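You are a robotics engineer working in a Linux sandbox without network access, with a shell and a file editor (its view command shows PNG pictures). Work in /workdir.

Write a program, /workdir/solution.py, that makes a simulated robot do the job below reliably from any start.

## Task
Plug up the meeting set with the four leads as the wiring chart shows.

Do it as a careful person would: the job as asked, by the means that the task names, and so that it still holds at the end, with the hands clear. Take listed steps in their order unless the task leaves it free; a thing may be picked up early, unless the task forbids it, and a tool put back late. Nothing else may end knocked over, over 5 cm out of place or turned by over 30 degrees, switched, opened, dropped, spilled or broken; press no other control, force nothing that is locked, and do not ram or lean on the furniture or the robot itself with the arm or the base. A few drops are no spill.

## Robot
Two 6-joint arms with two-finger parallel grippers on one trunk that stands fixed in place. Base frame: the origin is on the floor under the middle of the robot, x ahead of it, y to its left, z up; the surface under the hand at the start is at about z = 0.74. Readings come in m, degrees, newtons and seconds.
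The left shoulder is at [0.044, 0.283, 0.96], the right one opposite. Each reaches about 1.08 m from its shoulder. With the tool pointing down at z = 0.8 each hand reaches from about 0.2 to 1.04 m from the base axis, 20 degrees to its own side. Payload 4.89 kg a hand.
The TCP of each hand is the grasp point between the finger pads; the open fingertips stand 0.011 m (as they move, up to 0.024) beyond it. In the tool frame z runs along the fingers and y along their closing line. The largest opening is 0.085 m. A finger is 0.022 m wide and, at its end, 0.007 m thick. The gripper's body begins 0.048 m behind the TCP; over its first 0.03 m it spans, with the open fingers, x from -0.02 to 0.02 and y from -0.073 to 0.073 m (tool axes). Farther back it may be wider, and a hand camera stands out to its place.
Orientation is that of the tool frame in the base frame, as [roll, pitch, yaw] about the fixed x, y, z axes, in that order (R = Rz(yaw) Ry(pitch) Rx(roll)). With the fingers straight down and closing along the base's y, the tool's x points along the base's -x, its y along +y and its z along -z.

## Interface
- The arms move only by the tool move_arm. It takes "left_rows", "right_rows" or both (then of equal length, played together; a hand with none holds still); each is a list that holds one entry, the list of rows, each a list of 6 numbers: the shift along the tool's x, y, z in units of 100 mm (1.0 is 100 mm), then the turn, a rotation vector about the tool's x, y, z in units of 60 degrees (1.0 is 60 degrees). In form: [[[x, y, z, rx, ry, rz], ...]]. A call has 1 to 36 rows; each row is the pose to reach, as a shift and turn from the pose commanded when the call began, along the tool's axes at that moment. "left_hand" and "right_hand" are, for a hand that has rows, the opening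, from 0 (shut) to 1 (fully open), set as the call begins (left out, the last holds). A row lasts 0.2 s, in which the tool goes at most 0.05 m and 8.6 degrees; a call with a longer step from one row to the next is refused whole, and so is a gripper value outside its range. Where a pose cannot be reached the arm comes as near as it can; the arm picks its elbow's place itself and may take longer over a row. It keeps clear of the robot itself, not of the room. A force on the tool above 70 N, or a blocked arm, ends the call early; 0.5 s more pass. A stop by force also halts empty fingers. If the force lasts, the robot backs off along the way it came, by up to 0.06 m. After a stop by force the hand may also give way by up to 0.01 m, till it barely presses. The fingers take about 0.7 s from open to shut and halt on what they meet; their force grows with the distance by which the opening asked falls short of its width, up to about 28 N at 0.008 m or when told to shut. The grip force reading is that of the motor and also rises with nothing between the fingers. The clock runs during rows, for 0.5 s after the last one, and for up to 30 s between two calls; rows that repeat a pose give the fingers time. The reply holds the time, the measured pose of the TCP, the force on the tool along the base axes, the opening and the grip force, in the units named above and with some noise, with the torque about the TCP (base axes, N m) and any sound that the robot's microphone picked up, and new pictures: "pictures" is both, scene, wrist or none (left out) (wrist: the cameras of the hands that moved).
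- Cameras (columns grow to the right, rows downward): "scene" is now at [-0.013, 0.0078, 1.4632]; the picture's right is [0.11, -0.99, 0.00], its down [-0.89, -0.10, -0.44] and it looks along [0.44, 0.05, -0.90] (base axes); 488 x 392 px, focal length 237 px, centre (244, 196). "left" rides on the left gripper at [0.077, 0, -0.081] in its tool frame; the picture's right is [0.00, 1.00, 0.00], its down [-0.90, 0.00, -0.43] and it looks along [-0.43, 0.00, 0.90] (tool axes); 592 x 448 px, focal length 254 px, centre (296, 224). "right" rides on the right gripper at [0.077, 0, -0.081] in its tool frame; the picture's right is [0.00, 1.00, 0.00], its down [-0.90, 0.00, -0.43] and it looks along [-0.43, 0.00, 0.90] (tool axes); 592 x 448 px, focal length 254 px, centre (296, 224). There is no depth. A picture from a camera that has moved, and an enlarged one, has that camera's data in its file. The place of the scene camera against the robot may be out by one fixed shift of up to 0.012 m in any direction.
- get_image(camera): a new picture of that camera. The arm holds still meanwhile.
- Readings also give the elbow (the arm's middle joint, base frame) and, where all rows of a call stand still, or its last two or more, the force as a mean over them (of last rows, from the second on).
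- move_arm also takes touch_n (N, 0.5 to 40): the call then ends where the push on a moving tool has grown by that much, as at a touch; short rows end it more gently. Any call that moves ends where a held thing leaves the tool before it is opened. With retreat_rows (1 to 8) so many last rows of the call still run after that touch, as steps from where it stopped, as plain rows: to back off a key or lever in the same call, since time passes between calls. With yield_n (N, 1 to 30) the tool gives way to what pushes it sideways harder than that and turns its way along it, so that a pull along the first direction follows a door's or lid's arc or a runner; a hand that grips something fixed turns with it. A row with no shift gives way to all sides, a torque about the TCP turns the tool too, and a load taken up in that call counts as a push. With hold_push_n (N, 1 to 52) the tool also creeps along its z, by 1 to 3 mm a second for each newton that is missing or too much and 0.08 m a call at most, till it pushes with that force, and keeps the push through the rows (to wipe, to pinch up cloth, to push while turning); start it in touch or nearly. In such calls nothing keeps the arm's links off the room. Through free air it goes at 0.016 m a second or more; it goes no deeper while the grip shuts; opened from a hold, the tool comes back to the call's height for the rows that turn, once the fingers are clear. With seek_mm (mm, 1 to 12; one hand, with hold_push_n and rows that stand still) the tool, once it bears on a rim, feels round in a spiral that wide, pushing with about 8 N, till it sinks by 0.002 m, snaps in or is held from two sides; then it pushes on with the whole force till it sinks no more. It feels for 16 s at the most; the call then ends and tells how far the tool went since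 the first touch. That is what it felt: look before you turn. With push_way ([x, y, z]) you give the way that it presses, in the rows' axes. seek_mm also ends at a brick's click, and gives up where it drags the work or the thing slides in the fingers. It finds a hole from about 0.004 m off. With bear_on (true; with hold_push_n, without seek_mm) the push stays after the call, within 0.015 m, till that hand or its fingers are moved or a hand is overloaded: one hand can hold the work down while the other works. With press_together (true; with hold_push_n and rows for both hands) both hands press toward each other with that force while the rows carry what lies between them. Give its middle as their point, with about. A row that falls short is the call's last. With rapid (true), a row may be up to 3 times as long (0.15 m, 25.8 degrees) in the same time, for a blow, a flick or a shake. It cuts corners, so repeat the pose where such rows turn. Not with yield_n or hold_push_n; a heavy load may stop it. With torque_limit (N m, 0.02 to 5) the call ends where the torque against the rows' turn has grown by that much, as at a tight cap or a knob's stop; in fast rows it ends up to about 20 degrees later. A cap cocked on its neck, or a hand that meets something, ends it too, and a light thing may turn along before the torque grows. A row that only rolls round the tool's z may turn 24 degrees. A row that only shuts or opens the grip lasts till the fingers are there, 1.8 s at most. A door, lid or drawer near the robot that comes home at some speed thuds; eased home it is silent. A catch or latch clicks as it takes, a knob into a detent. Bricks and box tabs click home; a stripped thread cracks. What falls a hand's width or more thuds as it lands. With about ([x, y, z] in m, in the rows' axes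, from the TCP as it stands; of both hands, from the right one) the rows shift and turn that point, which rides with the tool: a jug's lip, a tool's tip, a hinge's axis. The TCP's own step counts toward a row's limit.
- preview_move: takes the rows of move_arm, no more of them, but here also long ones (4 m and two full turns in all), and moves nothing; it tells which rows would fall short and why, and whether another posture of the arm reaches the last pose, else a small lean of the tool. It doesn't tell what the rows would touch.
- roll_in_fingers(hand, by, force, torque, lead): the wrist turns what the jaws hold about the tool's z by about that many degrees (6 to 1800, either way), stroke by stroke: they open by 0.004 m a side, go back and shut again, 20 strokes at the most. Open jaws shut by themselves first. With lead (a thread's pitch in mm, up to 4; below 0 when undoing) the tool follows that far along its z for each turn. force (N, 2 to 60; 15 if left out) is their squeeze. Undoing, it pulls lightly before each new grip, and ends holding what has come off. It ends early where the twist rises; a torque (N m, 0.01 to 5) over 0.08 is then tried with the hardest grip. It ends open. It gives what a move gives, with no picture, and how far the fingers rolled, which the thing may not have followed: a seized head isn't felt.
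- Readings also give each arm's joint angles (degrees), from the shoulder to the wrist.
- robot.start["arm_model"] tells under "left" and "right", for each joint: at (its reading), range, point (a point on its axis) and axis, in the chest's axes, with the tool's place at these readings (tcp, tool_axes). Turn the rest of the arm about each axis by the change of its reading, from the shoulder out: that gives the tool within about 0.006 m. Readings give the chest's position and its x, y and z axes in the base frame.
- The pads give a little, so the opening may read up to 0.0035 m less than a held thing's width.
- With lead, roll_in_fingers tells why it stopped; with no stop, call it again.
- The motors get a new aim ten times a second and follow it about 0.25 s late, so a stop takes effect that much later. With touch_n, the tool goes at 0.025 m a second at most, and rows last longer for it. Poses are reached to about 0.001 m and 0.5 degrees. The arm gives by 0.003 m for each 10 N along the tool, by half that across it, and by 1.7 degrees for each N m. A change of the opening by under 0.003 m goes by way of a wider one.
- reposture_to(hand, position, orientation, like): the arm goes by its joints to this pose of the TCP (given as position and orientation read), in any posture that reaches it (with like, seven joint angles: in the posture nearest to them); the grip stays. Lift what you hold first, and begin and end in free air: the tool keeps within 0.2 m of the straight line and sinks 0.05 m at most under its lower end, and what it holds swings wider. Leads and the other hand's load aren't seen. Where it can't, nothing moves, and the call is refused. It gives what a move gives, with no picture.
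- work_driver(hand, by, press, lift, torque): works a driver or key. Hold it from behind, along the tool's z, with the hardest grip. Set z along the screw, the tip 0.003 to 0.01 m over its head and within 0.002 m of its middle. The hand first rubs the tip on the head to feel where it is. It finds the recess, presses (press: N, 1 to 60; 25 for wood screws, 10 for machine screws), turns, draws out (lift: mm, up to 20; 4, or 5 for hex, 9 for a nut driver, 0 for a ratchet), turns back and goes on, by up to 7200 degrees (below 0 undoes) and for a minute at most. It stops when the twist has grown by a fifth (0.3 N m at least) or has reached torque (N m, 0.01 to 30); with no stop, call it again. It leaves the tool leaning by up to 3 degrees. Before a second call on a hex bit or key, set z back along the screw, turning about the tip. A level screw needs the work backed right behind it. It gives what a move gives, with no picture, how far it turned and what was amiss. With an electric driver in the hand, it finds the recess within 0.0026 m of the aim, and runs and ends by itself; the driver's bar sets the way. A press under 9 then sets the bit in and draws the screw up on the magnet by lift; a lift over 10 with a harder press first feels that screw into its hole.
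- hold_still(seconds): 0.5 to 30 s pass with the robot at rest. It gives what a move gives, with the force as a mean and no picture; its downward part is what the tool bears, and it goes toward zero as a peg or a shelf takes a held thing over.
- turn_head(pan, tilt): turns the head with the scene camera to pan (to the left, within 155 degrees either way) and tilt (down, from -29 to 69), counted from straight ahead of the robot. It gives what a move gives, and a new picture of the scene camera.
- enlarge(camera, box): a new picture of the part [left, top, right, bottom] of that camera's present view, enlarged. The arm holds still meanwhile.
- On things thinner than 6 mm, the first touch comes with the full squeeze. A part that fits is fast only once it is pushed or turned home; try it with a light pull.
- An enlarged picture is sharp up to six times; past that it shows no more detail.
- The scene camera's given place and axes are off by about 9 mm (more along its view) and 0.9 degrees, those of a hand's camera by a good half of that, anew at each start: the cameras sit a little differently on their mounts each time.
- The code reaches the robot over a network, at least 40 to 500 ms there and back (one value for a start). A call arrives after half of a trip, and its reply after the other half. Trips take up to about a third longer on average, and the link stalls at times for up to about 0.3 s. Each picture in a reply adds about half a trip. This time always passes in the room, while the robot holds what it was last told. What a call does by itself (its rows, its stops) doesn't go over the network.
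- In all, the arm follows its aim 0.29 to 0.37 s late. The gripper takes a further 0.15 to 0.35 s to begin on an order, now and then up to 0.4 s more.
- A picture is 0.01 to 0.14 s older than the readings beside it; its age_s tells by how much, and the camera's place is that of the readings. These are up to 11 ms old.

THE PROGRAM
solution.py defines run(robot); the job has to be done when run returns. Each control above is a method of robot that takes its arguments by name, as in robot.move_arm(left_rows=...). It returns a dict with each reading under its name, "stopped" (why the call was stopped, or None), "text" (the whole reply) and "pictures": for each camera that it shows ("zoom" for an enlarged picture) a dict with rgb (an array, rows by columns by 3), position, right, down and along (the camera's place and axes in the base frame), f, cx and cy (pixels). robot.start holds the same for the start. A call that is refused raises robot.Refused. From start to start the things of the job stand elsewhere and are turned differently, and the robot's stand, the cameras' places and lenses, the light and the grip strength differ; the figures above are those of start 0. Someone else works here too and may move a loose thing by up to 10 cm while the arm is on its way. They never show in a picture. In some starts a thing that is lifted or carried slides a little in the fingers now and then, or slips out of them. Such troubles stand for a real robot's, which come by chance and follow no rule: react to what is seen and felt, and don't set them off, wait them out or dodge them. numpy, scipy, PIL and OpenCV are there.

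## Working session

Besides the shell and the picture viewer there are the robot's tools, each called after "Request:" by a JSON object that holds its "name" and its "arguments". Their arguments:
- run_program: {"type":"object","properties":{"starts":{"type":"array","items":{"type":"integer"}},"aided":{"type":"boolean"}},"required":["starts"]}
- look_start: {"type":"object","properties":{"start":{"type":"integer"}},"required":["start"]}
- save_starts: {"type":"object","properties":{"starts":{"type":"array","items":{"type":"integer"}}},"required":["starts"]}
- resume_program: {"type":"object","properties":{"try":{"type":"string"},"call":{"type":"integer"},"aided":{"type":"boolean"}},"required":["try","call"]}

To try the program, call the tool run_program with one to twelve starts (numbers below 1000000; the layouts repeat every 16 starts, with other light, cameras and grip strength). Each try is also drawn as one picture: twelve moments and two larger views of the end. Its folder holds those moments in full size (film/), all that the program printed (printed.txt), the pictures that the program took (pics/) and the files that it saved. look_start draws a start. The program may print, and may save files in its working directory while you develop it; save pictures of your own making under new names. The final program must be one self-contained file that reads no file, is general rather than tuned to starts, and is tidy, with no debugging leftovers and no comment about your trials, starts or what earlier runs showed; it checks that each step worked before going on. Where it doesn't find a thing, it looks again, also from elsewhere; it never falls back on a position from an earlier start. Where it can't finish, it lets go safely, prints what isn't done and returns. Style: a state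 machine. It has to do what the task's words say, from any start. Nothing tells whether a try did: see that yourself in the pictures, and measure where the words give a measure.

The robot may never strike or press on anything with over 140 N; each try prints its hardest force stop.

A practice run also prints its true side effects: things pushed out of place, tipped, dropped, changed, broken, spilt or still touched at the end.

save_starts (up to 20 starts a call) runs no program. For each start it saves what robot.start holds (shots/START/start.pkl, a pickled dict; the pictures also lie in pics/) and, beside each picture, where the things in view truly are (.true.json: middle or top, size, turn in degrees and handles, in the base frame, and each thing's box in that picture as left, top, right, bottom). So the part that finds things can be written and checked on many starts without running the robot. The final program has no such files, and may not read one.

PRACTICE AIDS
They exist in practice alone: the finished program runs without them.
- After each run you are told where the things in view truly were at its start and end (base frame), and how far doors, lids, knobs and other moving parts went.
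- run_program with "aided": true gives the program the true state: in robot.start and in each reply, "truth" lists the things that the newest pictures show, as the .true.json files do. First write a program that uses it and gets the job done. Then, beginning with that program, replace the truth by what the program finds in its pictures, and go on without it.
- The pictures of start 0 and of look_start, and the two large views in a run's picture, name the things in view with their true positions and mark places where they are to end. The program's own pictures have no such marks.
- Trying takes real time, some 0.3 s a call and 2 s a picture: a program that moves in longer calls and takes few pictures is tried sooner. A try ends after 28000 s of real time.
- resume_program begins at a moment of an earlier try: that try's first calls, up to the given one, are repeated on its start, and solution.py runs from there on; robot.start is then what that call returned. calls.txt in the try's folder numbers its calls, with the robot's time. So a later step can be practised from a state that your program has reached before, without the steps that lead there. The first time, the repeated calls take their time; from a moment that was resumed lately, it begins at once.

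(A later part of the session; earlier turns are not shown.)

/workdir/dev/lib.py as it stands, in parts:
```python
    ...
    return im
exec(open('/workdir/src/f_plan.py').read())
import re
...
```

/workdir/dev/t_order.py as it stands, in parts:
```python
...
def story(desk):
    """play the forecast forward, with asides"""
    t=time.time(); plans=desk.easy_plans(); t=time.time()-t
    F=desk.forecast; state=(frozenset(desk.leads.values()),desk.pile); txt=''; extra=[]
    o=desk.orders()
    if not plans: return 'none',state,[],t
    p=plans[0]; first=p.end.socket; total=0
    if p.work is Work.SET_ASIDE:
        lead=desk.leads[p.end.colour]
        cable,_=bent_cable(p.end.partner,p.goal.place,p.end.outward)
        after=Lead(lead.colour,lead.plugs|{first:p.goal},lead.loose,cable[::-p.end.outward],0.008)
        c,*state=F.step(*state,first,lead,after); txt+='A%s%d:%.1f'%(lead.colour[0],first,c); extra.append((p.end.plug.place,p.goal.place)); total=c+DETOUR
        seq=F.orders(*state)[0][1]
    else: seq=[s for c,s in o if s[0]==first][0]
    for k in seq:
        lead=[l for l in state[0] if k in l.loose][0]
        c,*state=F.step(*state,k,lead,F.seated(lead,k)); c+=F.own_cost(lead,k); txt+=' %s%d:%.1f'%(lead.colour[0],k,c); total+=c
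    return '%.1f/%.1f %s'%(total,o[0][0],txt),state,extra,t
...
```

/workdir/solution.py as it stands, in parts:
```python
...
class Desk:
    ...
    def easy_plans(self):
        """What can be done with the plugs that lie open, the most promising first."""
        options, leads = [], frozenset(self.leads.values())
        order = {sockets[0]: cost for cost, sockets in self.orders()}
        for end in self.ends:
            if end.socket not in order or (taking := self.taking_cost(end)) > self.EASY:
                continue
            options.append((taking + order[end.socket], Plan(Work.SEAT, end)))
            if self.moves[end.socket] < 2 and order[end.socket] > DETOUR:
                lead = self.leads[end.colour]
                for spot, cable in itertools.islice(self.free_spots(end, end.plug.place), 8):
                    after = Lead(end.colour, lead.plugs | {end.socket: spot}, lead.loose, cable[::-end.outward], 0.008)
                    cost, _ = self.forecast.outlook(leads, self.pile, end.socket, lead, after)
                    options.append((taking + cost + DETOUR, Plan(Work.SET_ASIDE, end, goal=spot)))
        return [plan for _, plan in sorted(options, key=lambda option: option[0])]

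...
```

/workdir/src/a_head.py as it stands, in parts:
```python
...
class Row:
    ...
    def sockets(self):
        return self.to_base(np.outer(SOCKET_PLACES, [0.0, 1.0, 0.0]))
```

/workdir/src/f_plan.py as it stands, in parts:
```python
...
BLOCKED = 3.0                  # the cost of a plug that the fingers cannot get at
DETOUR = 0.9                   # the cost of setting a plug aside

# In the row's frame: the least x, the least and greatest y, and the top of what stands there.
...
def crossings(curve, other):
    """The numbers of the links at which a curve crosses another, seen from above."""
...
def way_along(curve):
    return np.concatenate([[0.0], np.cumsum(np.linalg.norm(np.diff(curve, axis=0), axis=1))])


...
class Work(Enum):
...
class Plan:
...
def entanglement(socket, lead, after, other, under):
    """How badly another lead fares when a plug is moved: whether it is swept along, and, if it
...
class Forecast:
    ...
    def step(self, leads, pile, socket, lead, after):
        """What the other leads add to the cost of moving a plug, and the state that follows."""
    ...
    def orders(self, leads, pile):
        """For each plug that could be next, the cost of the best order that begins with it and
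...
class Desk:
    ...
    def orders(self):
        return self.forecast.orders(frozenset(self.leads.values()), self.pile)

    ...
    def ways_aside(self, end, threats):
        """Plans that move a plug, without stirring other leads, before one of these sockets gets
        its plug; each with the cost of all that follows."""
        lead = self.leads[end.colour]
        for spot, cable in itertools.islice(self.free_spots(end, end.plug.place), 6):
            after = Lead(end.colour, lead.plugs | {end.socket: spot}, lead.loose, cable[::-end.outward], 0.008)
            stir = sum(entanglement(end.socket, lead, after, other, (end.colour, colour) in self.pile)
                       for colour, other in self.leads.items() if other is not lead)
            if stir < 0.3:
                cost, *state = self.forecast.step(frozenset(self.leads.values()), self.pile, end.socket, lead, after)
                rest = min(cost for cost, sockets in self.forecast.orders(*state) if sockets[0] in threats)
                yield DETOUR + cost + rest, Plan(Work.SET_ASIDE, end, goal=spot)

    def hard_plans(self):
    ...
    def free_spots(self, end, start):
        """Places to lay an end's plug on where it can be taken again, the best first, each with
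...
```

View /workdir/dev/m.png

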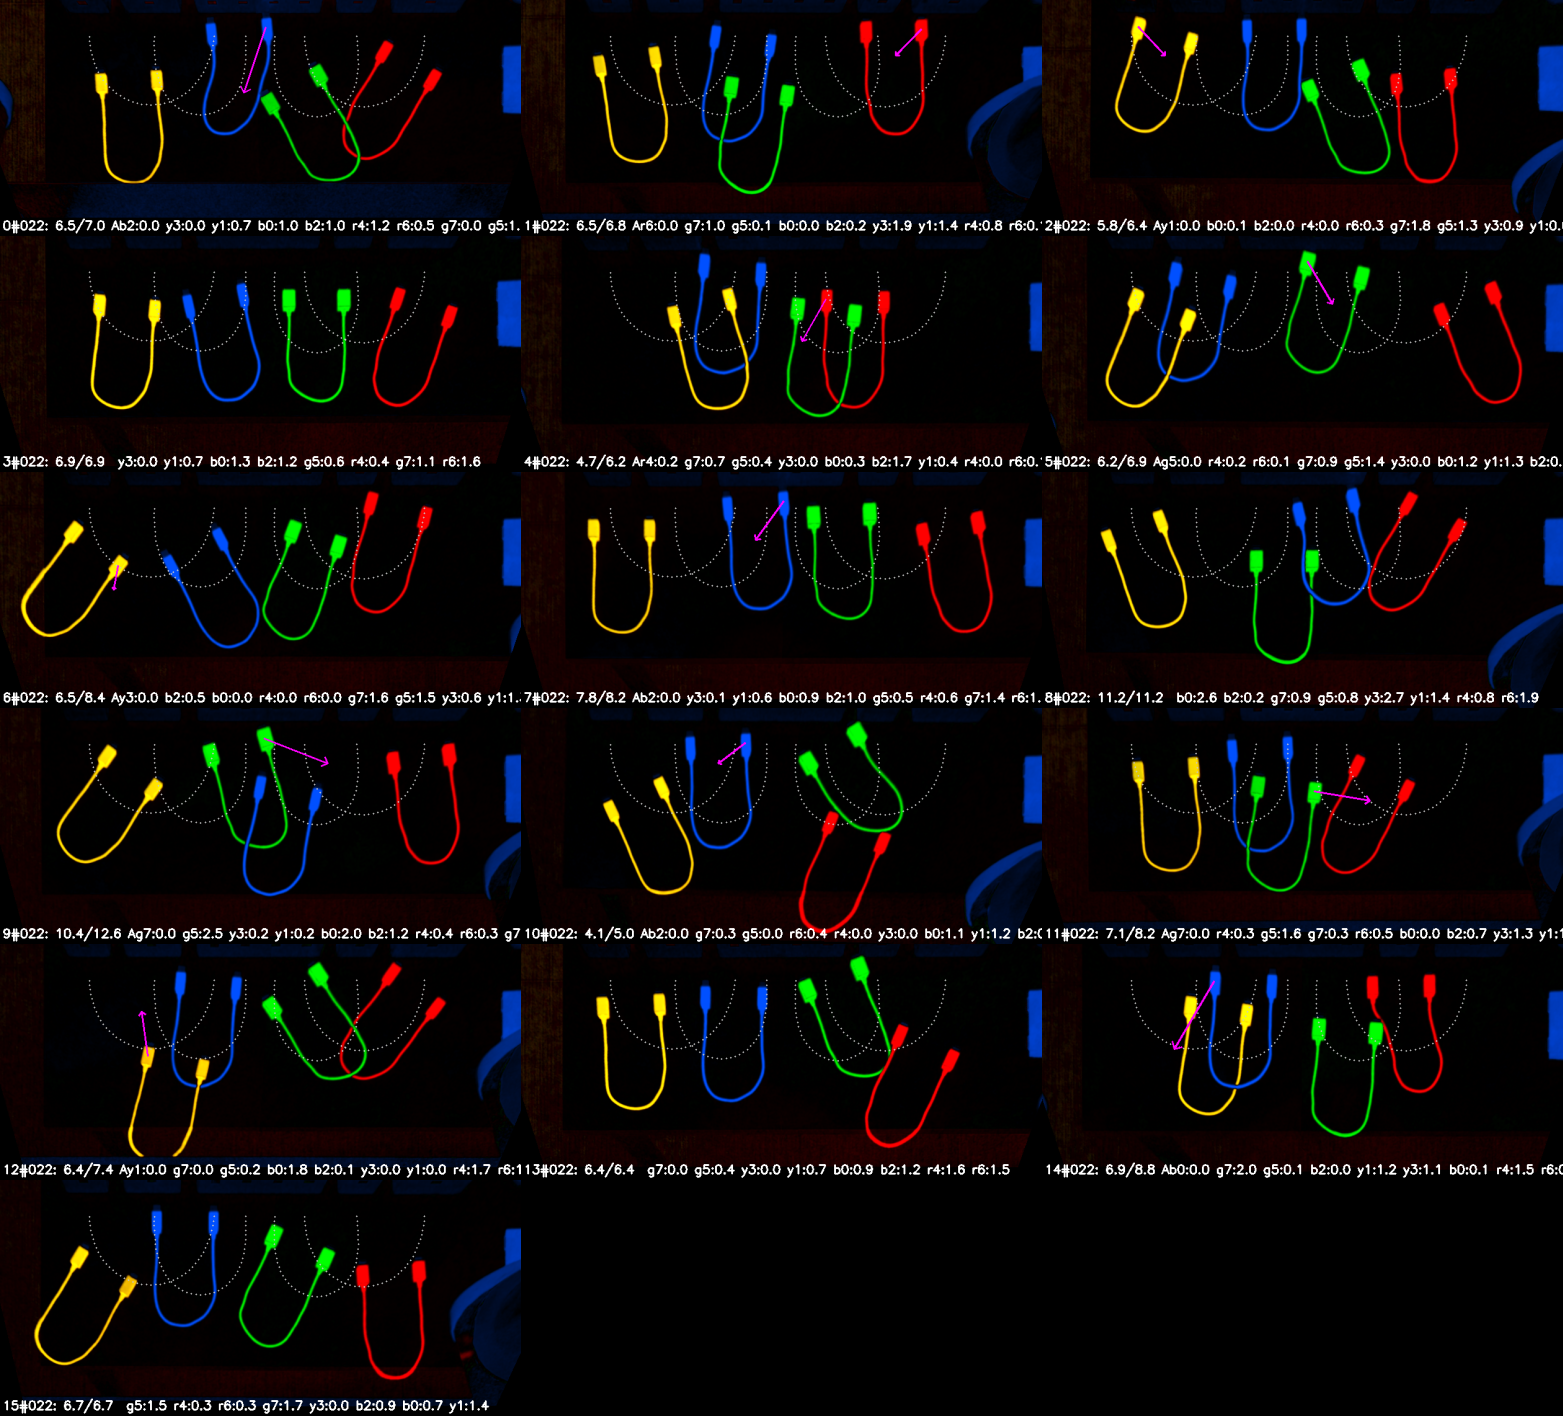

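```bash
cd /workdir && python3 - <<'E'
p='src/f_plan.py'; s=open(p).read()
def rep(a,b):
    global s
    assert s.count(a)==1,(s.count(a),a)
    s=s.replace(a,b)
rep('''        """Plans that move a plug, without stirring other leads, before one of these sockets gets
        its plug; each with the cost of all that follows."""
        lead = self.leads[end.colour]
''','''        """Plans that move a plug, without stirring other leads, before one of these sockets gets
        its plug; each with the cost of all that follows."""
        lead, leads = self.leads[end.colour], frozenset(self.leads.values())
''')
rep('''            stir = sum(entanglement(end.socket, lead, after, other, (end.colour, colour) in self.pile)
                       for colour, other in self.leads.items() if other is not lead)
            if stir < 0.3:
                cost, *state = self.forecast.step(frozenset(self.leads.values()), self.pile, end.socket, lead, after)
                rest = min(cost for cost, sockets in self.forecast.orders(*state) if sockets[0] in threats)
                yield DETOUR + cost + rest, Plan(Work.SET_ASIDE, end, goal=spot)
''','''            route = np.array([end.plug.place, spot.place])
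            stir = sum(entanglement(end.socket, lead, after, other, (end.colour, other.colour) in self.pile)
                       + len(crossings(route, other.line)) for other in leads - {lead})
            if stir < 0.3:
                cost, *state = self.forecast.step(leads, self.pile, end.socket, lead, after)
                cost += min(rest for rest, sockets in self.forecast.orders(*state) if sockets[0] in threats)
                yield 0.5 + 7.0 * way_along(route)[-1] + cost, Plan(Work.SET_ASIDE, end, goal=spot)
''')
rep('''DETOUR = 0.9                   # the cost of setting a plug aside
''','')
rep('self.free_spots(end, end.plug.place), 6)','self.free_spots(end, end.plug.place), 8)')
open(p,'w').write(s)
E
sed -i 's/total=c+DETOUR/total=c+0.5+7*np.linalg.norm(p.goal.place-p.end.plug.place)/' dev/t_order.py; python3 dev/t_order.py; python3 dev/t_order.py runs/027_start24/desk0{131,226}.pkl runs/027_start25/desk0184.pkl runs/022_start19/desk0115.pkl runs/022_start18/desk01{10,28,46}.pkl runs/022_start20/desk01{15,34,46}.pkl runs/027_start28/desk0167.pkl runs/027_start30/desk01{45,63,82}.pkl  runs/027_start31/desk0{058,097}.pkl 2>&1 | tail -20; ls runs/027_start24/*.pkl | xargs -n1 basename | tr '\n' ' '
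```

```text
0#022 6.9/7.0 Ab2:0.0 y3:0.0 y1:0.7 b0:1.0 b2:1.0 r4:1.2 r6:0.5 g7:0.0 g5:1.3 | ['r<g'] 2.3s
1#022 6.5/6.8 Ar6:0.0 g7:1.0 g5:0.1 b0:0.0 b2:0.2 y3:1.9 y1:1.4 r4:0.8 r6:0.1 | ['b<g'] 3.3s
2#022 5.9/6.4 Ay1:0.0 b0:0.1 b2:0.0 r4:0.0 r6:0.3 g7:1.8 g5:1.3 y3:0.9 y1:0.6 | [] 1.8s
3#022 6.8/6.9 Ab2:0.0 y3:0.0 y1:0.0 b0:1.3 b2:1.0 g5:0.6 r4:0.4 g7:1.1 r6:1.6 | [] 2.0s
4#022 4.9/6.2 Ar4:0.2 g7:0.7 g5:0.4 y3:0.0 b0:0.3 b2:1.7 y1:0.4 r4:0.0 r6:0.1 | ['r<g', 'b<y'] 2.0s
5#022 6.4/6.9 Ag5:0.0 r4:0.2 r6:0.1 g7:0.9 g5:1.4 y3:0.0 b0:1.2 y1:1.3 b2:0.2 | ['b<y'] 1.8s
6#022 6.3/8.4 Ay3:0.0 b2:0.5 b0:0.0 r4:0.0 r6:0.0 g7:1.6 g5:1.5 y3:0.6 y1:1.3 | [] 3.0s
7#022 7.9/8.2 Ab2:0.0 y3:0.1 y1:0.6 b0:0.9 b2:1.0 g5:0.5 r4:0.6 g7:1.4 r6:1.8 | [] 2.4s
8#022 11.2/11.2  b0:2.6 b2:0.2 g7:0.9 g5:0.8 y3:2.7 y1:1.4 r4:0.8 r6:1.9 | ['g<b'] 2.0s
9#022 10.7/12.6 Ag7:0.0 g5:2.5 y3:0.2 y1:0.2 b0:2.0 b2:1.2 r4:0.4 r6:0.3 g7:2.7 | ['g<b'] 3.2s
10#022 4.0/5.0 Ab2:0.0 g7:0.3 g5:0.0 r6:0.4 r4:0.0 y3:0.0 b0:1.1 y1:1.2 b2:0.1 | [] 2.8s
11#022 7.4/8.2 Ag7:0.0 r6:0.5 r4:0.0 g7:1.3 g5:1.3 b0:0.0 b2:0.7 y3:1.3 y1:1.4 | ['b<g'] 3.6s
12#022 6.5/7.4 Ay1:0.0 g7:0.0 g5:0.2 b0:1.8 b2:0.1 y3:0.0 y1:0.0 r4:1.7 r6:1.8 | ['r<g', 'b<y'] 2.7s
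13#022 6.4/6.4  g7:0.0 g5:0.4 y3:0.0 y1:0.7 b0:0.9 b2:1.2 r4:1.6 r6:1.5 | ['g<r'] 3.3s
14#022 7.7/8.8 Ab2:0.0 y3:1.4 b0:0.4 b2:1.0 y1:0.1 g7:2.0 g5:0.1 r4:1.5 r6:0.1 | ['y<b'] 3.0s
15#022 6.4/6.7 Ay3:0.0 g5:1.5 r4:0.3 r6:0.3 g7:1.7 b2:0.2 b0:0.0 y3:0.5 y1:1.4 | [] 3.1s
24#131 5.7/4.3  y1:2.5 g7:1.4 g5:1.8 y3:0.1 | [] 0.1s
24#226 5.2/2.7  y1:1.4 g7:1.4 g5:1.8 y3:0.7 | [] 0.1s
25#184 none | ['g<y'] 0.0s
19#115 5.7/6.8 Ar6:0.5 g7:0.8 r6:0.5 b2:2.9 | ['g<r', 'b<y'] 0.2s
18#110 4.3/3.8  g5:2.0 y1:0.3 r4:0.3 r6:0.3 g7:1.5 | [] 0.4s
18#128 4.5/4.0  r4:1.7 y1:0.5 r6:1.5 g5:0.8 | ['r<g'] 0.2s
18#146 6.2/6.2  g5:2.9 y1:0.3 r6:3.0 | ['r<g'] 0.3s
20#115 2.9/3.9 Ar4:0.0 g7:0.7 g5:1.1 r4:0.0 r6:0.1 | ['r<g'] 0.7s
20#134 3.3/3.3  r4:2.1 g5:1.1 r6:0.1 | ['r<g'] 0.2s
20#146 4.4/3.3  g5:1.3 r4:2.9 r6:0.1 | ['r<g'] 0.1s
Traceback (most recent call last):
  File "/workdir/dev/t_order.py", line 36, in <module>
    mont([one(f) for f in fs],3,0.62)
          ~~~^^^
  File "/workdir/dev/t_order.py", line 35, in one
    def one(f): return pic(desk_of(f),f.split('start')[-1].replace('/desk0','#').replace('.pkl',''))
                           ~~~~~~~^^^
  File "<string>", line 48, in desk_of
FileNotFoundError: [Errno 2] No such file or directory: 'runs/027_start28/desk0167.pkl'
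desk0022.pkl desk0039.pkl desk0056.pkl desk0074.pkl desk0094.pkl desk0112.pkl desk0131.pkl desk0142.pkl desk0153.pkl desk0170.pkl desk0187.pkl desk0204.pkl desk0215.pkl desk0226.pkl desk0244.pkl desk0256.pkl desk0268.pkl desk0279.pkl desk0298.pkl desk0319.pkl desk0331.pkl 
```

```bash
cd /workdir && ls -la . src dev | head -100 && wc -l src/*.py && cat build.sh
```

```text
.:
total 128
drwxr-xr-x  9 agent agent  4096 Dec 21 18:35 .
drwxr-xr-x 22 root  root   4096 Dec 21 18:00 ..
drwxr-xr-x  2 agent agent  4096 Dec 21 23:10 __pycache__
-rwxr-xr-x  1 agent agent   159 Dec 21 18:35 build.sh
drwxr-xr-x  4 agent agent  4096 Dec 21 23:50 dev
drwxr-xr-x  2 agent agent  4096 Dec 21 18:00 pics
drwxr-xr-x 76 agent agent  4096 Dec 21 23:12 runs
drwxr-xr-x 18 agent agent  4096 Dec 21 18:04 shots
-rw-r--r--  1 agent agent 87288 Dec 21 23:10 solution.py
drwxr-xr-x  2 agent agent  4096 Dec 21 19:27 src
drwxr-xr-x  3 agent agent  4096 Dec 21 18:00 start0

dev:
total 5276
drwxr-xr-x 4 agent agent    4096 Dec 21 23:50 .
drwxr-xr-x 9 agent agent    4096 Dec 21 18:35 ..
-rw-r--r-- 1 agent agent    2541 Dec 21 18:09 ba1.py
-rw-r--r-- 1 agent agent    2592 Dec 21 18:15 base.py
-rwxr-xr-x 1 agent agent     466 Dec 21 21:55 brief.sh
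-rw-r--r-- 1 agent agent     184 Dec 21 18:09 cal0_left.npy
-rw-r--r-- 1 agent agent    5594 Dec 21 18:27 cals.pkl
-rw-r--r-- 1 agent agent    1274 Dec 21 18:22 collect.py
-rw-r--r-- 1 agent agent     548 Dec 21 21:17 ends.py
-rw-r--r-- 1 agent agent    1679 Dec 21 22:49 exp.py
-rw-r--r-- 1 agent agent    1166 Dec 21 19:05 exp_cap.py
-rw-r--r-- 1 agent agent     700 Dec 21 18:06 geo.py
-rw-r--r-- 1 agent agent   93700 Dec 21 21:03 held.pkl
-rw-r--r-- 1 agent agent  116059 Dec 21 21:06 held_res.pkl
-rw-r--r-- 1 agent agent    7602 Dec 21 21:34 hook.py
-rw-r--r-- 1 agent agent    4782 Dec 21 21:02 lib.py
-rw-r--r-- 1 agent agent 1797133 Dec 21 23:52 m.png
-rw-r--r-- 1 agent agent 3189458 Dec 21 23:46 m1.png
-rw-r--r-- 1 agent agent     314 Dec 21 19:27 maps.py
-rw-r--r-- 1 agent agent    1878 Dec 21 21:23 mkexp.py
-rw-r--r-- 1 agent agent     801 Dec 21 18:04 mont.py
-rw-r--r-- 1 agent agent     263 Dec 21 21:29 show.py
drwxr-xr-x 2 agent agent    4096 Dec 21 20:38 src_v15
drwxr-xr-x 2 agent agent    4096 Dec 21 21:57 src_v22
-rw-r--r-- 1 agent agent     538 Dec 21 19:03 surv.py
-rw-r--r-- 1 agent agent     370 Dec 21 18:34 t_chart.py
-rw-r--r-- 1 agent agent     740 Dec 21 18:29 t_col.py
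-rw-r--r-- 1 agent agent     916 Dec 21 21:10 t_det.py
-rw-r--r-- 1 agent agent     961 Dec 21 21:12 t_det2.py
-rw-r--r-- 1 agent agent    1407 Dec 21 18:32 t_dim.py
-rw-r--r-- 1 agent agent    1541 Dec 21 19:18 t_dim2.py
-rw-r--r-- 1 agent agent    1121 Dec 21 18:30 t_find.py
-rw-r--r-- 1 agent agent    1608 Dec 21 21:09 t_fit5.py
-rw-r--r-- 1 agent agent     800 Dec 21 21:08 t_fit6.py
-rw-r--r-- 1 agent agent     546 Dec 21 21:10 t_fit7.py
-rw-r--r-- 1 agent agent    1589 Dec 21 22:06 t_free.py
-rw-r--r-- 1 agent agent     963 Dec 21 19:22 t_hand.py
-rw-r--r-- 1 agent agent    1329 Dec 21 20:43 t_held.py
-rw-r--r-- 1 agent agent    1191 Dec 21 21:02 t_held2.py
-rw-r--r-- 1 agent agent     875 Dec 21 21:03 t_held3.py
-rw-r--r-- 1 agent agent    2746 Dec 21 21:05 t_held4.py
-rw-r--r-- 1 agent agent     840 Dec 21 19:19 t_lay.py
-rw-r--r-- 1 agent agent    2031 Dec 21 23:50 t_order.py
-rw-r--r-- 1 agent agent    1236 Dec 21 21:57 t_part.py
-rw-r--r-- 1 agent agent     567 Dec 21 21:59 t_part2.py
-rw-r--r-- 1 agent agent     236 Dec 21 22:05 t_prof.py
-rw-r--r-- 1 agent agent    1389 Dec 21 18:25 t_row.py
-rw-r--r-- 1 agent agent     802 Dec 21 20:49 t_starts.py
-rw-r--r-- 1 agent agent    1042 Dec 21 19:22 t_two.py
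-rw-r--r-- 1 agent agent     429 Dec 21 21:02 t_x.py

src:
total 100
drwxr-xr-x 2 agent agent  4096 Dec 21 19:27 .
drwxr-xr-x 9 agent agent  4096 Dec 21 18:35 ..
-rw-r--r-- 1 agent agent  6296 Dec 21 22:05 a_head.py
-rw-r--r-- 1 agent agent  6903 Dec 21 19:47 b_rig.py
-rw-r--r-- 1 agent agent  5071 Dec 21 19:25 c_set.py
-rw-r--r-- 1 agent agent 14373 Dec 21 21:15 d_plugs.py
-rw-r--r-- 1 agent agent  1856 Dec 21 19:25 e_chart.py
-rw-r--r-- 1 agent agent 26852 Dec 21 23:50 f_plan.py
-rw-r--r-- 1 agent agent 19449 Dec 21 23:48 g_job.py
  171 src/a_head.py
  139 src/b_rig.py
   99 src/c_set.py
  268 src/d_plugs.py
   33 src/e_chart.py
  493 src/f_plan.py
  403 src/g_job.py
 1606 total
#!/bin/bash
cd /workdir
cat src/*.py > solution.py
for f in "$@"; do cat dev/$f.py >> solution.py; done
python3 -m py_compile solution.py && wc -l solution.py
```

```bash
cd /workdir && cat src/f_plan.py
```

```text
# ---------------------------------------------------------------- planning

PARK = {hand: Pose(np.array([0.28, 0.69 * SIDE[hand], 1.08])) for hand in HANDS}
TRAVEL_HEIGHT = 0.19           # of the TCP above the table: the fingers clear every device
LOOK_GAP = 0.020               # from a plug's tip to its socket while both are measured
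PUSH_GAP = 0.007               # and as the push begins
PLAY = 0.0035                  # between an open finger and a plug
PINCH_OPENING = 0.016          # of the fingers over a cable
BLOCKED = 3.0                  # the cost of a plug that the fingers cannot get at

# In the row's frame: the least x, the least and greatest y, and the top of what stands there.
FIXTURES = ((0.000, -0.340, 0.320, 0.030),      # the devices' boxes
            (0.004, -0.193, -0.117, 0.117),     # the camera
            (0.009, -0.330, -0.204, 0.055),     # the screen's foot
            (0.030, -0.330, -0.204, 0.095),     # the screen
            (0.110, -0.450, 0.450, 0.240))      # the chart
FREE_TABLE = np.array([[-0.258, -0.375], [0.0, 0.335]])


def on_table(row, point):
    local = row.to_local(point)[:2]
    return bool(np.all((local > FREE_TABLE[0]) & (local < FREE_TABLE[1])))


def aim(target, yaw, lean, distance):
    """The pose in which a hand's camera looks straight at a point from this far."""
    axes = Pose(np.zeros(3), yaw, lean).axes
    camera = target - distance * (axes @ CAMERA_AXES_ON_TOOL)[:, 2]
    return Pose(camera - axes @ CAMERA_ON_TOOL, yaw, lean)


def plug_at(row, socket, colour, gap=None):
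    """A plug in line with a socket: home, or with its tip this far before the face."""
    plug = Plug(colour, row.sockets()[socket], row.axes)
    return replace(plug, place=plug.along(-BODY_LENGTH / 2 if gap is None else -plug.nose - gap))


def grip_on(plug, lean, row, near_yaw):
    """The pose that takes a plug by its narrow sides, leaning this much against its axis."""
    yaw, dip, _ = plug.angles
    pose = Pose(plug.along(-0.002), near_yaw + wrap(yaw - near_yaw), lean - np.clip(dip, -15.0, 15.0))
    pose = pose.shifted((0.003 - FINGER_REACH) * pose.axes[:, 2])
    lowest = pose.place[2] + FINGER_REACH * pose.axes[2, 2] - FINGER_HALF_WIDTH * abs(pose.axes[2, 0])
    return pose.shifted(UP * max(0.0, row.table + 0.0012 - lowest))


def pose_that_brings(plug, pose, goal):
    """The pose that brings a plug, now held at `pose`, to `goal`."""
    swing = goal.axes @ plug.axes.T
    return Pose.from_axes(goal.place + swing @ (pose.place - plug.place), swing @ pose.axes, goal.angles[0])


def between_fingers(plug, pose):
    """A plug as the shut fingers set it: midway between them and square to them."""
    across = pose.axes[:, 1]
    forward = plug.axes[:, 0] - (plug.axes[:, 0] @ across) * across
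    forward /= np.linalg.norm(forward)
    place = plug.place - ((plug.place - pose.place) @ across) * across
    return Plug(plug.colour, place, np.stack([forward, across, np.cross(forward, across)], 1))


def carry_path(plug, grip, row, goal, run_up=0.0):
    """Poses that draw a held plug ahead by `run_up`, lift it, take it over the other leads and
    lower it to `goal`."""
    height = row.table + np.clip(0.05 + 0.25 * np.linalg.norm(goal.place - plug.place), 0.06, 0.11)
    ahead, slide = row.axes[:, 0], run_up * (heading(plug.angles[0]) + 0.15 * UP)
    end = pose_that_brings(plug, grip, goal)
    room = 0.05 + 0.045 * min(1.0, abs(grip.yaw - row.yaw) / 70.0)
    drawn = [grip.shifted(0.003 * UP), grip.shifted(0.003 * UP + slide)] if run_up else []
    lifted = grip.shifted(slide + UP * max(0.01, height - (plug.place + slide)[2]))
    backed = lifted.shifted(-ahead * max(0.0, row.to_local(plug.place + slide)[0] + room))
    over = end.shifted(UP * (height - goal.place[2]) - ahead * max(0.0, row.to_local(goal.place)[0] + room))
    return [*drawn, lifted, backed, over, end]


def bent_cable(start, place, side, yaw=None):
    """How a springy cable runs that leaves the plug `start`, curls to one side (1 is the left)
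    and ends in a plug at `place`, which is free to turn unless its yaw is given. Gives points
    along the cable and that plug's heading."""
    links = np.append(np.full(LINKS // 2, 2 * CABLE_LENGTH / LINKS), TAIL)
    root, first = start.along(-TAIL), start.angles[0] + 180.0
    bends = np.eye(len(links)) - np.eye(len(links), k=-1)
    clamp = np.eye(len(links))[-1] * (yaw is not None)

    def misses(angles):
        reach = root + links @ heading(angles).T - place
        return np.concatenate([np.diff(angles, prepend=first), 10000.0 * reach[:2], [clamp @ wrap(angles - (yaw or 0.0))]])

    def slopes(angles):
        return np.vstack([bends, np.radians(10000.0) * links * heading(angles + 90.0)[:2], clamp])

    angles = least_squares(misses, first - side * np.linspace(0.0, 180.0, len(links)), slopes, method="lm", ftol=1e-4).x
    halves = np.repeat((links * heading(angles)).T[:-1] / 2, 2, axis=0)
    return root + np.cumsum(np.vstack([np.zeros(3), halves]), 0), angles[-1]


def gaps_between(points, others):
    """For each point, the level distance to the nearest of the others."""
    return np.linalg.norm(points[:, None, :2] - others[:, :2], axis=2).min(1)


def crossings(curve, other):
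    """The numbers of the links at which a curve crosses another, seen from above."""
    def straddled(one, two):
        spans, offsets = np.diff(one, axis=0)[:, None], two - one[:-1, None]
        return np.diff(spans[..., 0] * offsets[..., 1] > spans[..., 1] * offsets[..., 0], axis=1)

    return np.nonzero(straddled(curve, other) & straddled(other, curve).T)[0]


def way_along(curve):
    return np.concatenate([[0.0], np.cumsum(np.linalg.norm(np.diff(curve, axis=0), axis=1))])


def headings_along(curve):
    """The heading at each point of a curve, without jumps of a full turn."""
    ways = np.gradient(ndimage.uniform_filter1d(curve, 3, axis=0, mode="nearest"), axis=0)
    return np.degrees(np.unwrap(np.arctan2(ways[:, 1], ways[:, 0])))


def finger_marks(place, yaw, inner, outer):
    """Points of the table to both sides of a line, under fingers that come down astride it."""
    across = np.linspace(inner, outer, 6)
    return place + level_points(np.linspace(-0.013, 0.010, 9), [*across, *-across]) @ turn("z", yaw).T


def crowding(plug, table, play):
    """The shares of the places beside a plug, where the fingers come down, and of its top that
    something else lies on."""
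    near, far = (finger_marks(plug.place, plug.angles[0], plug.width / 2 + inner, plug.width / 2 + play + 0.008)
                 for inner in (0.002, 0.006))
    top = plug.to_base(level_points(np.linspace(-0.014, 0.020, 12), np.linspace(-0.006, 0.006, 5)))
    own = np.mean(table.at(table.tints[plug.colour], far) > 0.45)
    return table.cover(near, but=plug.colour) + 2.0 * own, table.cover(top, but=plug.colour)


def tethered(pose, root, length):
    """The pose, brought in so that its fingertips are no farther than this from a point."""
    span = pose.place - FINGER_REACH * UP - root
    level = np.sqrt(max(length ** 2 - span[2] ** 2, 0.0))
    return pose.shifted(span * [1.0, 1.0, 0.0] * min(0.0, level / np.linalg.norm(span[:2]) - 1.0))


def hand_points(pose, opening):
    """Points in and on a hand, with the room between its fingers."""
    z = np.arange(FINGER_REACH, -0.15, -0.008)
    levels = (-0.15, -0.10, -0.078, -0.048, -0.018, -0.010)
    half_x = np.interp(z, levels, (0.042, 0.040, 0.022, 0.020, 0.014, FINGER_HALF_WIDTH))
    half_y = np.interp(z, levels, (0.045, 0.060, 0.073, 0.070, opening / 2 + 0.018, opening / 2 + 0.007))
    sections = level_points([-1.0, 0.0, 1.0], np.linspace(-1.0, 1.0, 9))
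    body = sections * np.stack([half_x, half_y, z], 1)[:, None] + z[:, None, None] * UP
    camera = CAMERA_ON_TOOL + box_corners(np.full(3, -0.024), np.full(3, 0.024))
    return pose.place + np.concatenate([body.reshape(-1, 3), camera]) @ pose.axes.T


@dataclass
class End:
    """An end of a lead: its socket, its plug if that is seen, and the lead's other plug and socket."""
    colour: str
    socket: int
    plug: Plug
    partner: Plug = None
    partner_socket: int = None

    @property
    def outward(self):
        """1 if this end belongs to the left of its partner, else -1."""
        return 1 if self.socket < self.partner_socket else -1


@dataclass(eq=False)
class Lead:
    """A lead as it lies, or as it is foreseen to lie once more of its plugs are home."""
    colour: str
    plugs: dict                # by socket
    loose: frozenset           # the sockets whose plugs are not home
    cable: np.ndarray          # from its left plug to its right one
    doubt: float = 0.004       # how far it may lie from there

    def line_from(self, socket):
        """Points along the whole lead, from the tip of one plug to that of the other."""
        first, last = self.plugs[socket], self.plugs[sum(self.plugs) - socket]
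        cable = self.cable if socket == min(self.plugs) else self.cable[::-1]
        return np.vstack([first.along(first.nose), cable, last.along(last.nose)])

    @property
    def line(self):
        return self.line_from(min(self.plugs))


class Work(Enum):
    SEAT = auto()              # take the plug home
    SET_ASIDE = auto()         # move it out of another plug's way
    FREE = auto()              # draw it into the open by its cable
    PRESS = auto()             # set it straight in its socket


@dataclass
class Plan:
    work: Work
    end: End
    grip: Pose = None
    path: list = None
    goal: Plug = None
    hand: str = None
    lean: float = 0.0
    run_up: float = 0.0
    misses: int = 0


def chance_within(gap, limit, doubt):
    """The chance that a gap, known to within `doubt`, is smaller than the limit."""
    return ndtr((limit - gap) / doubt) - ndtr((-limit - gap) / doubt)


def shading(row, socket, place, doubt):
    """The chance that a plug that is home keeps the fingers from one on the table."""
    x, y, _ = row.to_local(place)
    return chance_within(y - SOCKET_PLACES[socket], 0.039, doubt) * ndtr((x + 0.072) / doubt)


def hindrance(row, plug, doubt, other):
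    """The cost of the chance that another lead is in the way of the fingers that take a plug."""
    body = np.array([plug.along(-0.007), plug.along(0.007)])
    both = np.hypot(doubt, other.doubt)
    chances = [chance_within(gaps_between(body, other.cable).min(), 0.017, both)]
    for socket, its in other.plugs.items():
        chances.append(chance_within(gaps_between(body, its.place[None]).min(), 0.027, both) if socket in other.loose
                       else shading(row, socket, plug.place, doubt))
    return BLOCKED * (1.0 - np.prod(1.0 - np.array(chances)))


def entanglement(socket, lead, after, other, under):
    """How badly another lead fares when a plug is moved: whether it is swept along, and, if it
    lies on top, whether it is dragged, hooked, or has the far plug drawn through under it."""
    start, end = lead.line_from(socket), after.line_from(socket)
    low = slice(LINKS // 2, None)
    swept = np.linspace(start[low], end[low], 16)[2:].reshape(-1, 3)
    cost = sum(np.interp(gaps_between(other.plugs[k].place[None], swept)[0], (0.01, 0.025), (0.7, 0.0)) for k in other.loose)
    met = crossings(start, other.line) if under else []
    if len(met):
        moved = np.linalg.norm((end - start)[met, :2], axis=1).max() + 0.002 * max(0, LINKS // 2 - met[0])
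        cost += np.interp(moved, (0.02, 0.18), (0.0, (0.2, 1.2, 2.0)[len(other.loose)]))
        goal = after.plugs[socket]
        route = np.array([lead.plugs[socket].place, goal.along(0.0 if socket in after.loose else -0.045), goal.place])
        cost += np.interp(met[0], (2, 9), (2.0, 0.7)) * (len(crossings(route, other.line)) % 2)
        trail = np.array([start[-1], end[-1]])
        cost += 20.0 * np.linalg.norm(trail[1] - trail[0]) * bool(len(crossings(trail, other.line)))
    return cost


def awkwardness(row, socket, lead):
    """How troublesome it is, by the lead's own lie, to take this plug of it home next."""
    other, place = sum(lead.plugs) - socket, lead.plugs[socket].place
    if other not in lead.loose:
        return BLOCKED * shading(row, other, place, lead.doubt) + 1.5 * (not on_table(row, place))
    gap = row.to_local(lead.plugs[other].place)[1] - SOCKET_PLACES[socket]
    return np.interp(gap * np.sign(socket - other), (0.0, 0.06, 0.11, 0.27, 0.36), (2.5, 0.6, 0.0, 0.0, 1.2))


def after_first(row, lead, socket):
    """How a loose lead will lie once this plug of it is home. The cable draws a far partner along."""
    other = sum(lead.plugs) - socket
    home, partner, side = plug_at(row, socket, lead.colour), lead.plugs[other], np.sign(socket - other)
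    gap = (partner.place - home.place) @ row.axes
    drawn = np.interp(np.linalg.norm(gap), (0.19, 0.24), (0.0, 1.0))
    place = partner.place + drawn * row.axes @ ([0.5 * gap[0] - 0.037, 0.215 * side, gap[2]] - gap)
    cable, yaw = bent_cable(home, place, side)
    plugs = {socket: home, other: lying(lead.colour, place, yaw, row)}
    return Lead(lead.colour, plugs, frozenset([other]), cable[::-side], 0.010 + 0.012 * drawn)


def after_both(row, colour, left, right):
    """How a lead will lie once both of its plugs are home."""
    plugs = {socket: plug_at(row, socket, colour) for socket in (left, right)}
    return Lead(colour, plugs, frozenset(), bent_cable(plugs[left], plugs[right].place, -1, row.yaw)[0], 0.008)


class Forecast:
    """A search through the orders in which the loose plugs can be taken home. A state is the
    leads as they lie and the set of pairs of colours whose first lies under its second."""

    def __init__(self, row, done):
        self.row = row
        self.seated = cache(lambda lead, socket: after_first(row, lead, socket) if len(lead.loose) > 1 else done[lead.colour])
        self.meetings = cache(lambda lead, other: len(crossings(lead.line, other.line)))
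        self.own_cost = cache(lambda lead, socket: awkwardness(row, socket, lead))
        self.pair_cost = cache(self.pair_cost)
        self.orders = cache(self.orders)

    def pair_cost(self, socket, lead, after, other, under):
        return (hindrance(self.row, lead.plugs[socket], lead.doubt, other) + 0.25 * (len(other.loose) == 1)
                + entanglement(socket, lead, after, other, under))

    def step(self, leads, pile, socket, lead, after):
        """What the other leads add to the cost of moving a plug, and the state that follows."""
        cost, others, pile = 0.0, leads - {lead}, set(pile)
        for other in others:
            below, above = (lead.colour, other.colour), (other.colour, lead.colour)
            cost += self.pair_cost(socket, lead, after, other, below in pile)
            kept = self.meetings(lead, other) if below in pile else 0
            pile -= {above} if after.loose and self.meetings(after, other) else {above, below}
            if other.loose and self.meetings(after, other) > kept:
                pile.add(above)
        return cost, others | {after}, frozenset(pile)

    def orders(self, leads, pile):
        """For each plug that could be next, the cost of the best order that begins with it and
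        that order's sockets; the cheapest first."""
        found = []
        for lead in leads:
            for socket in lead.loose:
                cost, *state = self.step(leads, pile, socket, lead, self.seated(lead, socket))
                rest, sockets = (self.orders(*state) or [(0.0, ())])[0]
                found.append((cost + self.own_cost(lead, socket) + rest, (socket, *sockets)))
        return sorted(found)


class Desk:
    """What is known of the leads, and what is best done with them next."""
    EASY = 1.2                 # the greatest cost of taking a plug that counts as lying open

    def __init__(self, row, wiring):
        self.row, self.wiring = row, wiring
        self.pairs = {colour: [k for k, wanted in enumerate(wiring) if wanted == colour] for colour in COLOURS}
        self.done = {colour: after_both(row, colour, *pair) for colour, pair in self.pairs.items()}
        self.seated = set()
        self.map = None
        self.ends = []
        self.leads = {}
        self.pile = frozenset()
        self.forecast = None
        self.setbacks = []
        self.moves = Counter()

    def seated_plugs(self):
        return [plug_at(self.row, socket, self.wiring[socket]) for socket in self.seated]

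    def update(self, views):
        """Find the loose plugs, the run of each lead whose plugs are both seen, and which of
        these lies under which."""
        self.map, self.forecast = TableMap(views, self.row), Forecast(self.row, self.done)
        self.ends, self.leads = [], {}
        for colour, pair in self.pairs.items():
            free = [k for k in pair if k not in self.seated]
            loose = [plug for plug in self.map.plugs(colour, self.seated_plugs()) if on_table(self.row, plug.place)][:len(free)]
            if loose and len(free) == 2:
                headings = headings_along(self.map.cable_from(loose[0]))
                free = free if headings[-1] > headings[0] else free[::-1]
            plugs = {k: plug_at(self.row, k, colour) for k in pair if k in self.seated} | dict(zip(free, loose))
            self.ends += [End(colour, k, plugs.get(k), plugs.get(sum(pair) - k), sum(pair) - k) for k in free]
            if len(plugs) == 2:
                cable = self.map.cable_from(plugs[pair[0]]) if pair[1] in free else self.map.cable_from(plugs[pair[1]])[::-1]
                self.leads[colour] = Lead(colour, plugs, frozenset(free), cable)
        self.pile = frozenset((lead.colour, other.colour) for lead, other in itertools.permutations(self.leads.values(), 2)
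                              if lead.loose and self.map.covers(other.colour, lead.cable))

    def orders(self):
        return self.forecast.orders(frozenset(self.leads.values()), self.pile)

    def clear(self, points, margin=0.002):
        """Whether these points keep off the devices and out from under the plugs that are home."""
        seated = [(-TAIL - 0.022, *(SOCKET_PLACES[k] + PLUG_SIZES[self.wiring[k]][0] * np.array([-0.5, 0.5])), 0.007)
                  for k in self.seated]
        front, right, left, top = np.array([*FIXTURES, *seated]).T
        x, y, z = self.row.to_local(points).T[..., None]
        return not np.any((x > front - margin) & (y > right - margin) & (y < left + margin) & (z < top + margin))

    def fits(self, poses, opening):
        """Whether a hand can go through these poses."""
        steps = [step for one, other in zip(poses, poses[1:]) for step in one.steps_to(other, 0.02, 15.0)]
        return all(self.clear(hand_points(pose, opening)) for pose in (poses[0], *steps))

    def run_up(self, plug, grip):
        """How far to draw a plug ahead before lifting it, so that a lead that lies across its
        cable does not lodge behind its boot."""
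        cable = self.map.cable_from(plug)
        covered = [way for way, link in zip(way_along(cable), zip(cable, cable[1:]))
                   if self.map.cover(np.linspace(*link, 4), but=plug.colour)]
        for way in np.arange(0.06 - min(covered, default=1.0), 0.01, -0.005):
            slide = way * heading(plug.angles[0])
            tip = plug.along(plug.nose) + slide
            if on_table(self.row, tip) and self.clear([tip], 0.015) and self.fits([grip.shifted(slide)], plug.width + 2 * PLAY):
                return way
        return 0.0

    def note_setback(self, plan):
        self.setbacks.append((plan.work is Work.FREE, plan.end.socket, plan.grip.place))

    def setbacks_at(self, end, place, by_cable=False):
        return sum(by_cable == was_cable and end.socket == socket and np.linalg.norm((place - there)[:2]) < 0.02
                   for was_cable, socket, there in self.setbacks)

    def taking_cost(self, end):
        beside, over = crowding(end.plug, self.map, PLAY + 0.0015)
        return 7.0 * beside + 20.0 * over + 1.1 * self.setbacks_at(end, end.plug.place) ** 2

    def easy_plans(self):
        """What can be done with the plugs that lie open, the most promising first."""
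        order = {sockets[0]: cost for cost, sockets in self.orders()}
        taking = {end.socket: self.taking_cost(end) for end in self.ends if end.socket in order}
        ready = [end for end in self.ends if taking.get(end.socket, np.inf) < self.EASY]
        options = [(order[end.socket], Plan(Work.SEAT, end)) for end in ready]
        for end in ready:
            threats = [other.socket for other in ready if other is not end and self.would_block(other, end)]
            options += self.ways_aside(end, threats) if threats and not self.moves[end.socket] else []
        return [plan for _, plan in sorted(options, key=lambda option: option[0] + taking[option[1].end.socket])]

    def would_block(self, first, end):
        """Whether an end's plug is likely to be out of the fingers' reach once another is home."""
        if first.colour == end.colour:
            return shading(self.row, first.socket, end.plug.place, 0.008) > 0.3
        return hindrance(self.row, end.plug, 0.004, self.forecast.seated(self.leads[first.colour], first.socket)) > 0.4 * BLOCKED

    def ways_aside(self, end, threats):
        """Plans that move a plug, without stirring other leads, before one of these sockets gets
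        its plug; each with the cost of all that follows."""
        lead, leads = self.leads[end.colour], frozenset(self.leads.values())
        for spot, cable in itertools.islice(self.free_spots(end, end.plug.place), 8):
            after = Lead(end.colour, lead.plugs | {end.socket: spot}, lead.loose, cable[::-end.outward], 0.008)
            route = np.array([end.plug.place, spot.place])
            stir = sum(entanglement(end.socket, lead, after, other, (end.colour, other.colour) in self.pile)
                       + len(crossings(route, other.line)) for other in leads - {lead})
            if stir < 0.3:
                cost, *state = self.forecast.step(leads, self.pile, end.socket, lead, after)
                cost += min(rest for rest, sockets in self.forecast.orders(*state) if sockets[0] in threats)
                yield 0.5 + 7.0 * way_along(route)[-1] + cost, Plan(Work.SET_ASIDE, end, goal=spot)

    def hard_plans(self):
        """Everything else that could be done, the most promising first."""
        options = [(self.taking_cost(end), Plan(Work.SEAT, end)) for end in self.ends if end.plug]
        options += [(1.5 + 0.7 * self.moves[end.socket] + cost, Plan(Work.FREE, end, grip, path))
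                    for end in self.ends if end.partner for cost, grip, path in self.pinches(end)]
        return [plan for _, plan in sorted(options, key=lambda option: option[0])]

    def free_spots(self, end, start):
        """Places to lay an end's plug on where it can be taken again, the best first, each with
        the way that its cable will run."""
        partner = end.partner or plug_at(self.row, end.partner_socket, end.colour)
        anchor = self.row.to_local(partner.place)
        clearing = level_points(np.linspace(-0.03, 0.03, 13), np.linspace(-0.03, 0.03, 13))
        done = [lead for colour, lead in self.done.items() if colour != end.colour]
        spots = []
        for x, y in itertools.product(np.arange(-0.17, -0.06, 0.02), np.arange(-0.32, 0.30, 0.015)):
            spot = lying(end.colour, self.row.to_base([x, y, 0.0]), self.row.yaw, self.row)
            gap = end.outward * (y - anchor[1])
            if gap > 0.04 and np.hypot(x - anchor[0], gap) < (0.24 if end.partner_socket in self.seated else 0.19):
                cost = (25.0 * self.map.cover(spot.place + clearing, but=end.colour)
                        + sum(hindrance(self.row, spot, 0.008, lead) for lead in done)
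                        + 7.0 * np.linalg.norm((spot.place - start)[:2]) + 25.0 * max(0.0, 0.085 - gap))
                spots.append((cost, spot.place))
        given = [start]
        for _, place in sorted(spots, key=lambda item: item[0]):
            if gaps_between(place[None], np.array(given))[0] > 0.028:
                given.append(place)
                cable, yaw = bent_cable(partner, place, end.outward)
                yield lying(end.colour, place, yaw, self.row), cable

    def pinches(self, end):
        """Ways to draw an end's plug into the open by its cable: their cost, the pose that
        pinches the cable and the poses that follow."""
        cable = self.map.cable_from(end.partner)
        way, headings = way_along(cable), headings_along(cable)
        length = CABLE_LENGTH
        if end.plug:
            misses = gaps_between(cable, end.plug.along(-TAIL)[None])
            length = way[misses.argmin()] + misses.min() if misses.min() < 0.04 else length
        lays = [laid for _, laid in itertools.islice(self.free_spots(end, cable[-1]), 14)]
        low = self.row.table + FINGER_REACH + 0.0008
        for k in np.flatnonzero((way > 0.10) & (way < length - 0.010)):
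            place, rest = cable[k], length - way[k]
            own = self.map.at(self.map.tints[end.colour], cable[k - 1:k + 2]).min()
            beside = self.map.cover(finger_marks(place, headings[k], 0.0055, PINCH_OPENING / 2 + 0.008))
            across = self.map.cover(cable[k - 2:k + 3], but=end.colour)
            if own < 0.4 or beside > 0.02 or across or not on_table(self.row, place) or self.setbacks_at(end, place, True):
                continue
            slack = max(0.8 * way[k], np.linalg.norm(place - cable[0]))
            for rank, laid in enumerate(lays):
                laid_way, laid_headings = way_along(laid), headings_along(laid)
                j = np.abs(laid_way[-1] - laid_way - rest).argmin()
                swing = (laid_headings[j] - laid_headings[0]) - (headings[k] - headings[0])
                swing += wrap(laid_headings[j] - headings[k] - swing)
                yaw = wrap(2.0 * headings[k] + swing) / 2 - swing / 2
                grip, goal = Pose(place, yaw).at_height(low), Pose(laid[j], yaw + swing).at_height(low + 0.003)
                drawn = grip.shifted(0.008 * UP - 0.025 * heading(headings[k]))
                route = np.linspace([place, drawn.place], [drawn.place, goal.place], 20).reshape(-1, 1, 3)
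                crossed = self.map.cover(route + level_points(*np.linspace([-0.011] * 2, 0.011, 5).T), but=end.colour) > 0.0
                high = low + (0.035 if crossed else 0.015)
                path = [grip.shifted(0.006 * UP), drawn, drawn.at_height(high), goal.at_height(high), goal]
                cost = 14.0 * rest + 0.1 * rank + 2.0 * crossed + 60.0 * max(0.0, 0.045 - np.linalg.norm(goal.place[:2] - place[:2]))
                if on_table(self.row, goal.place):
                    yield cost, grip, [tethered(pose, cable[0], slack) for pose in path]
```

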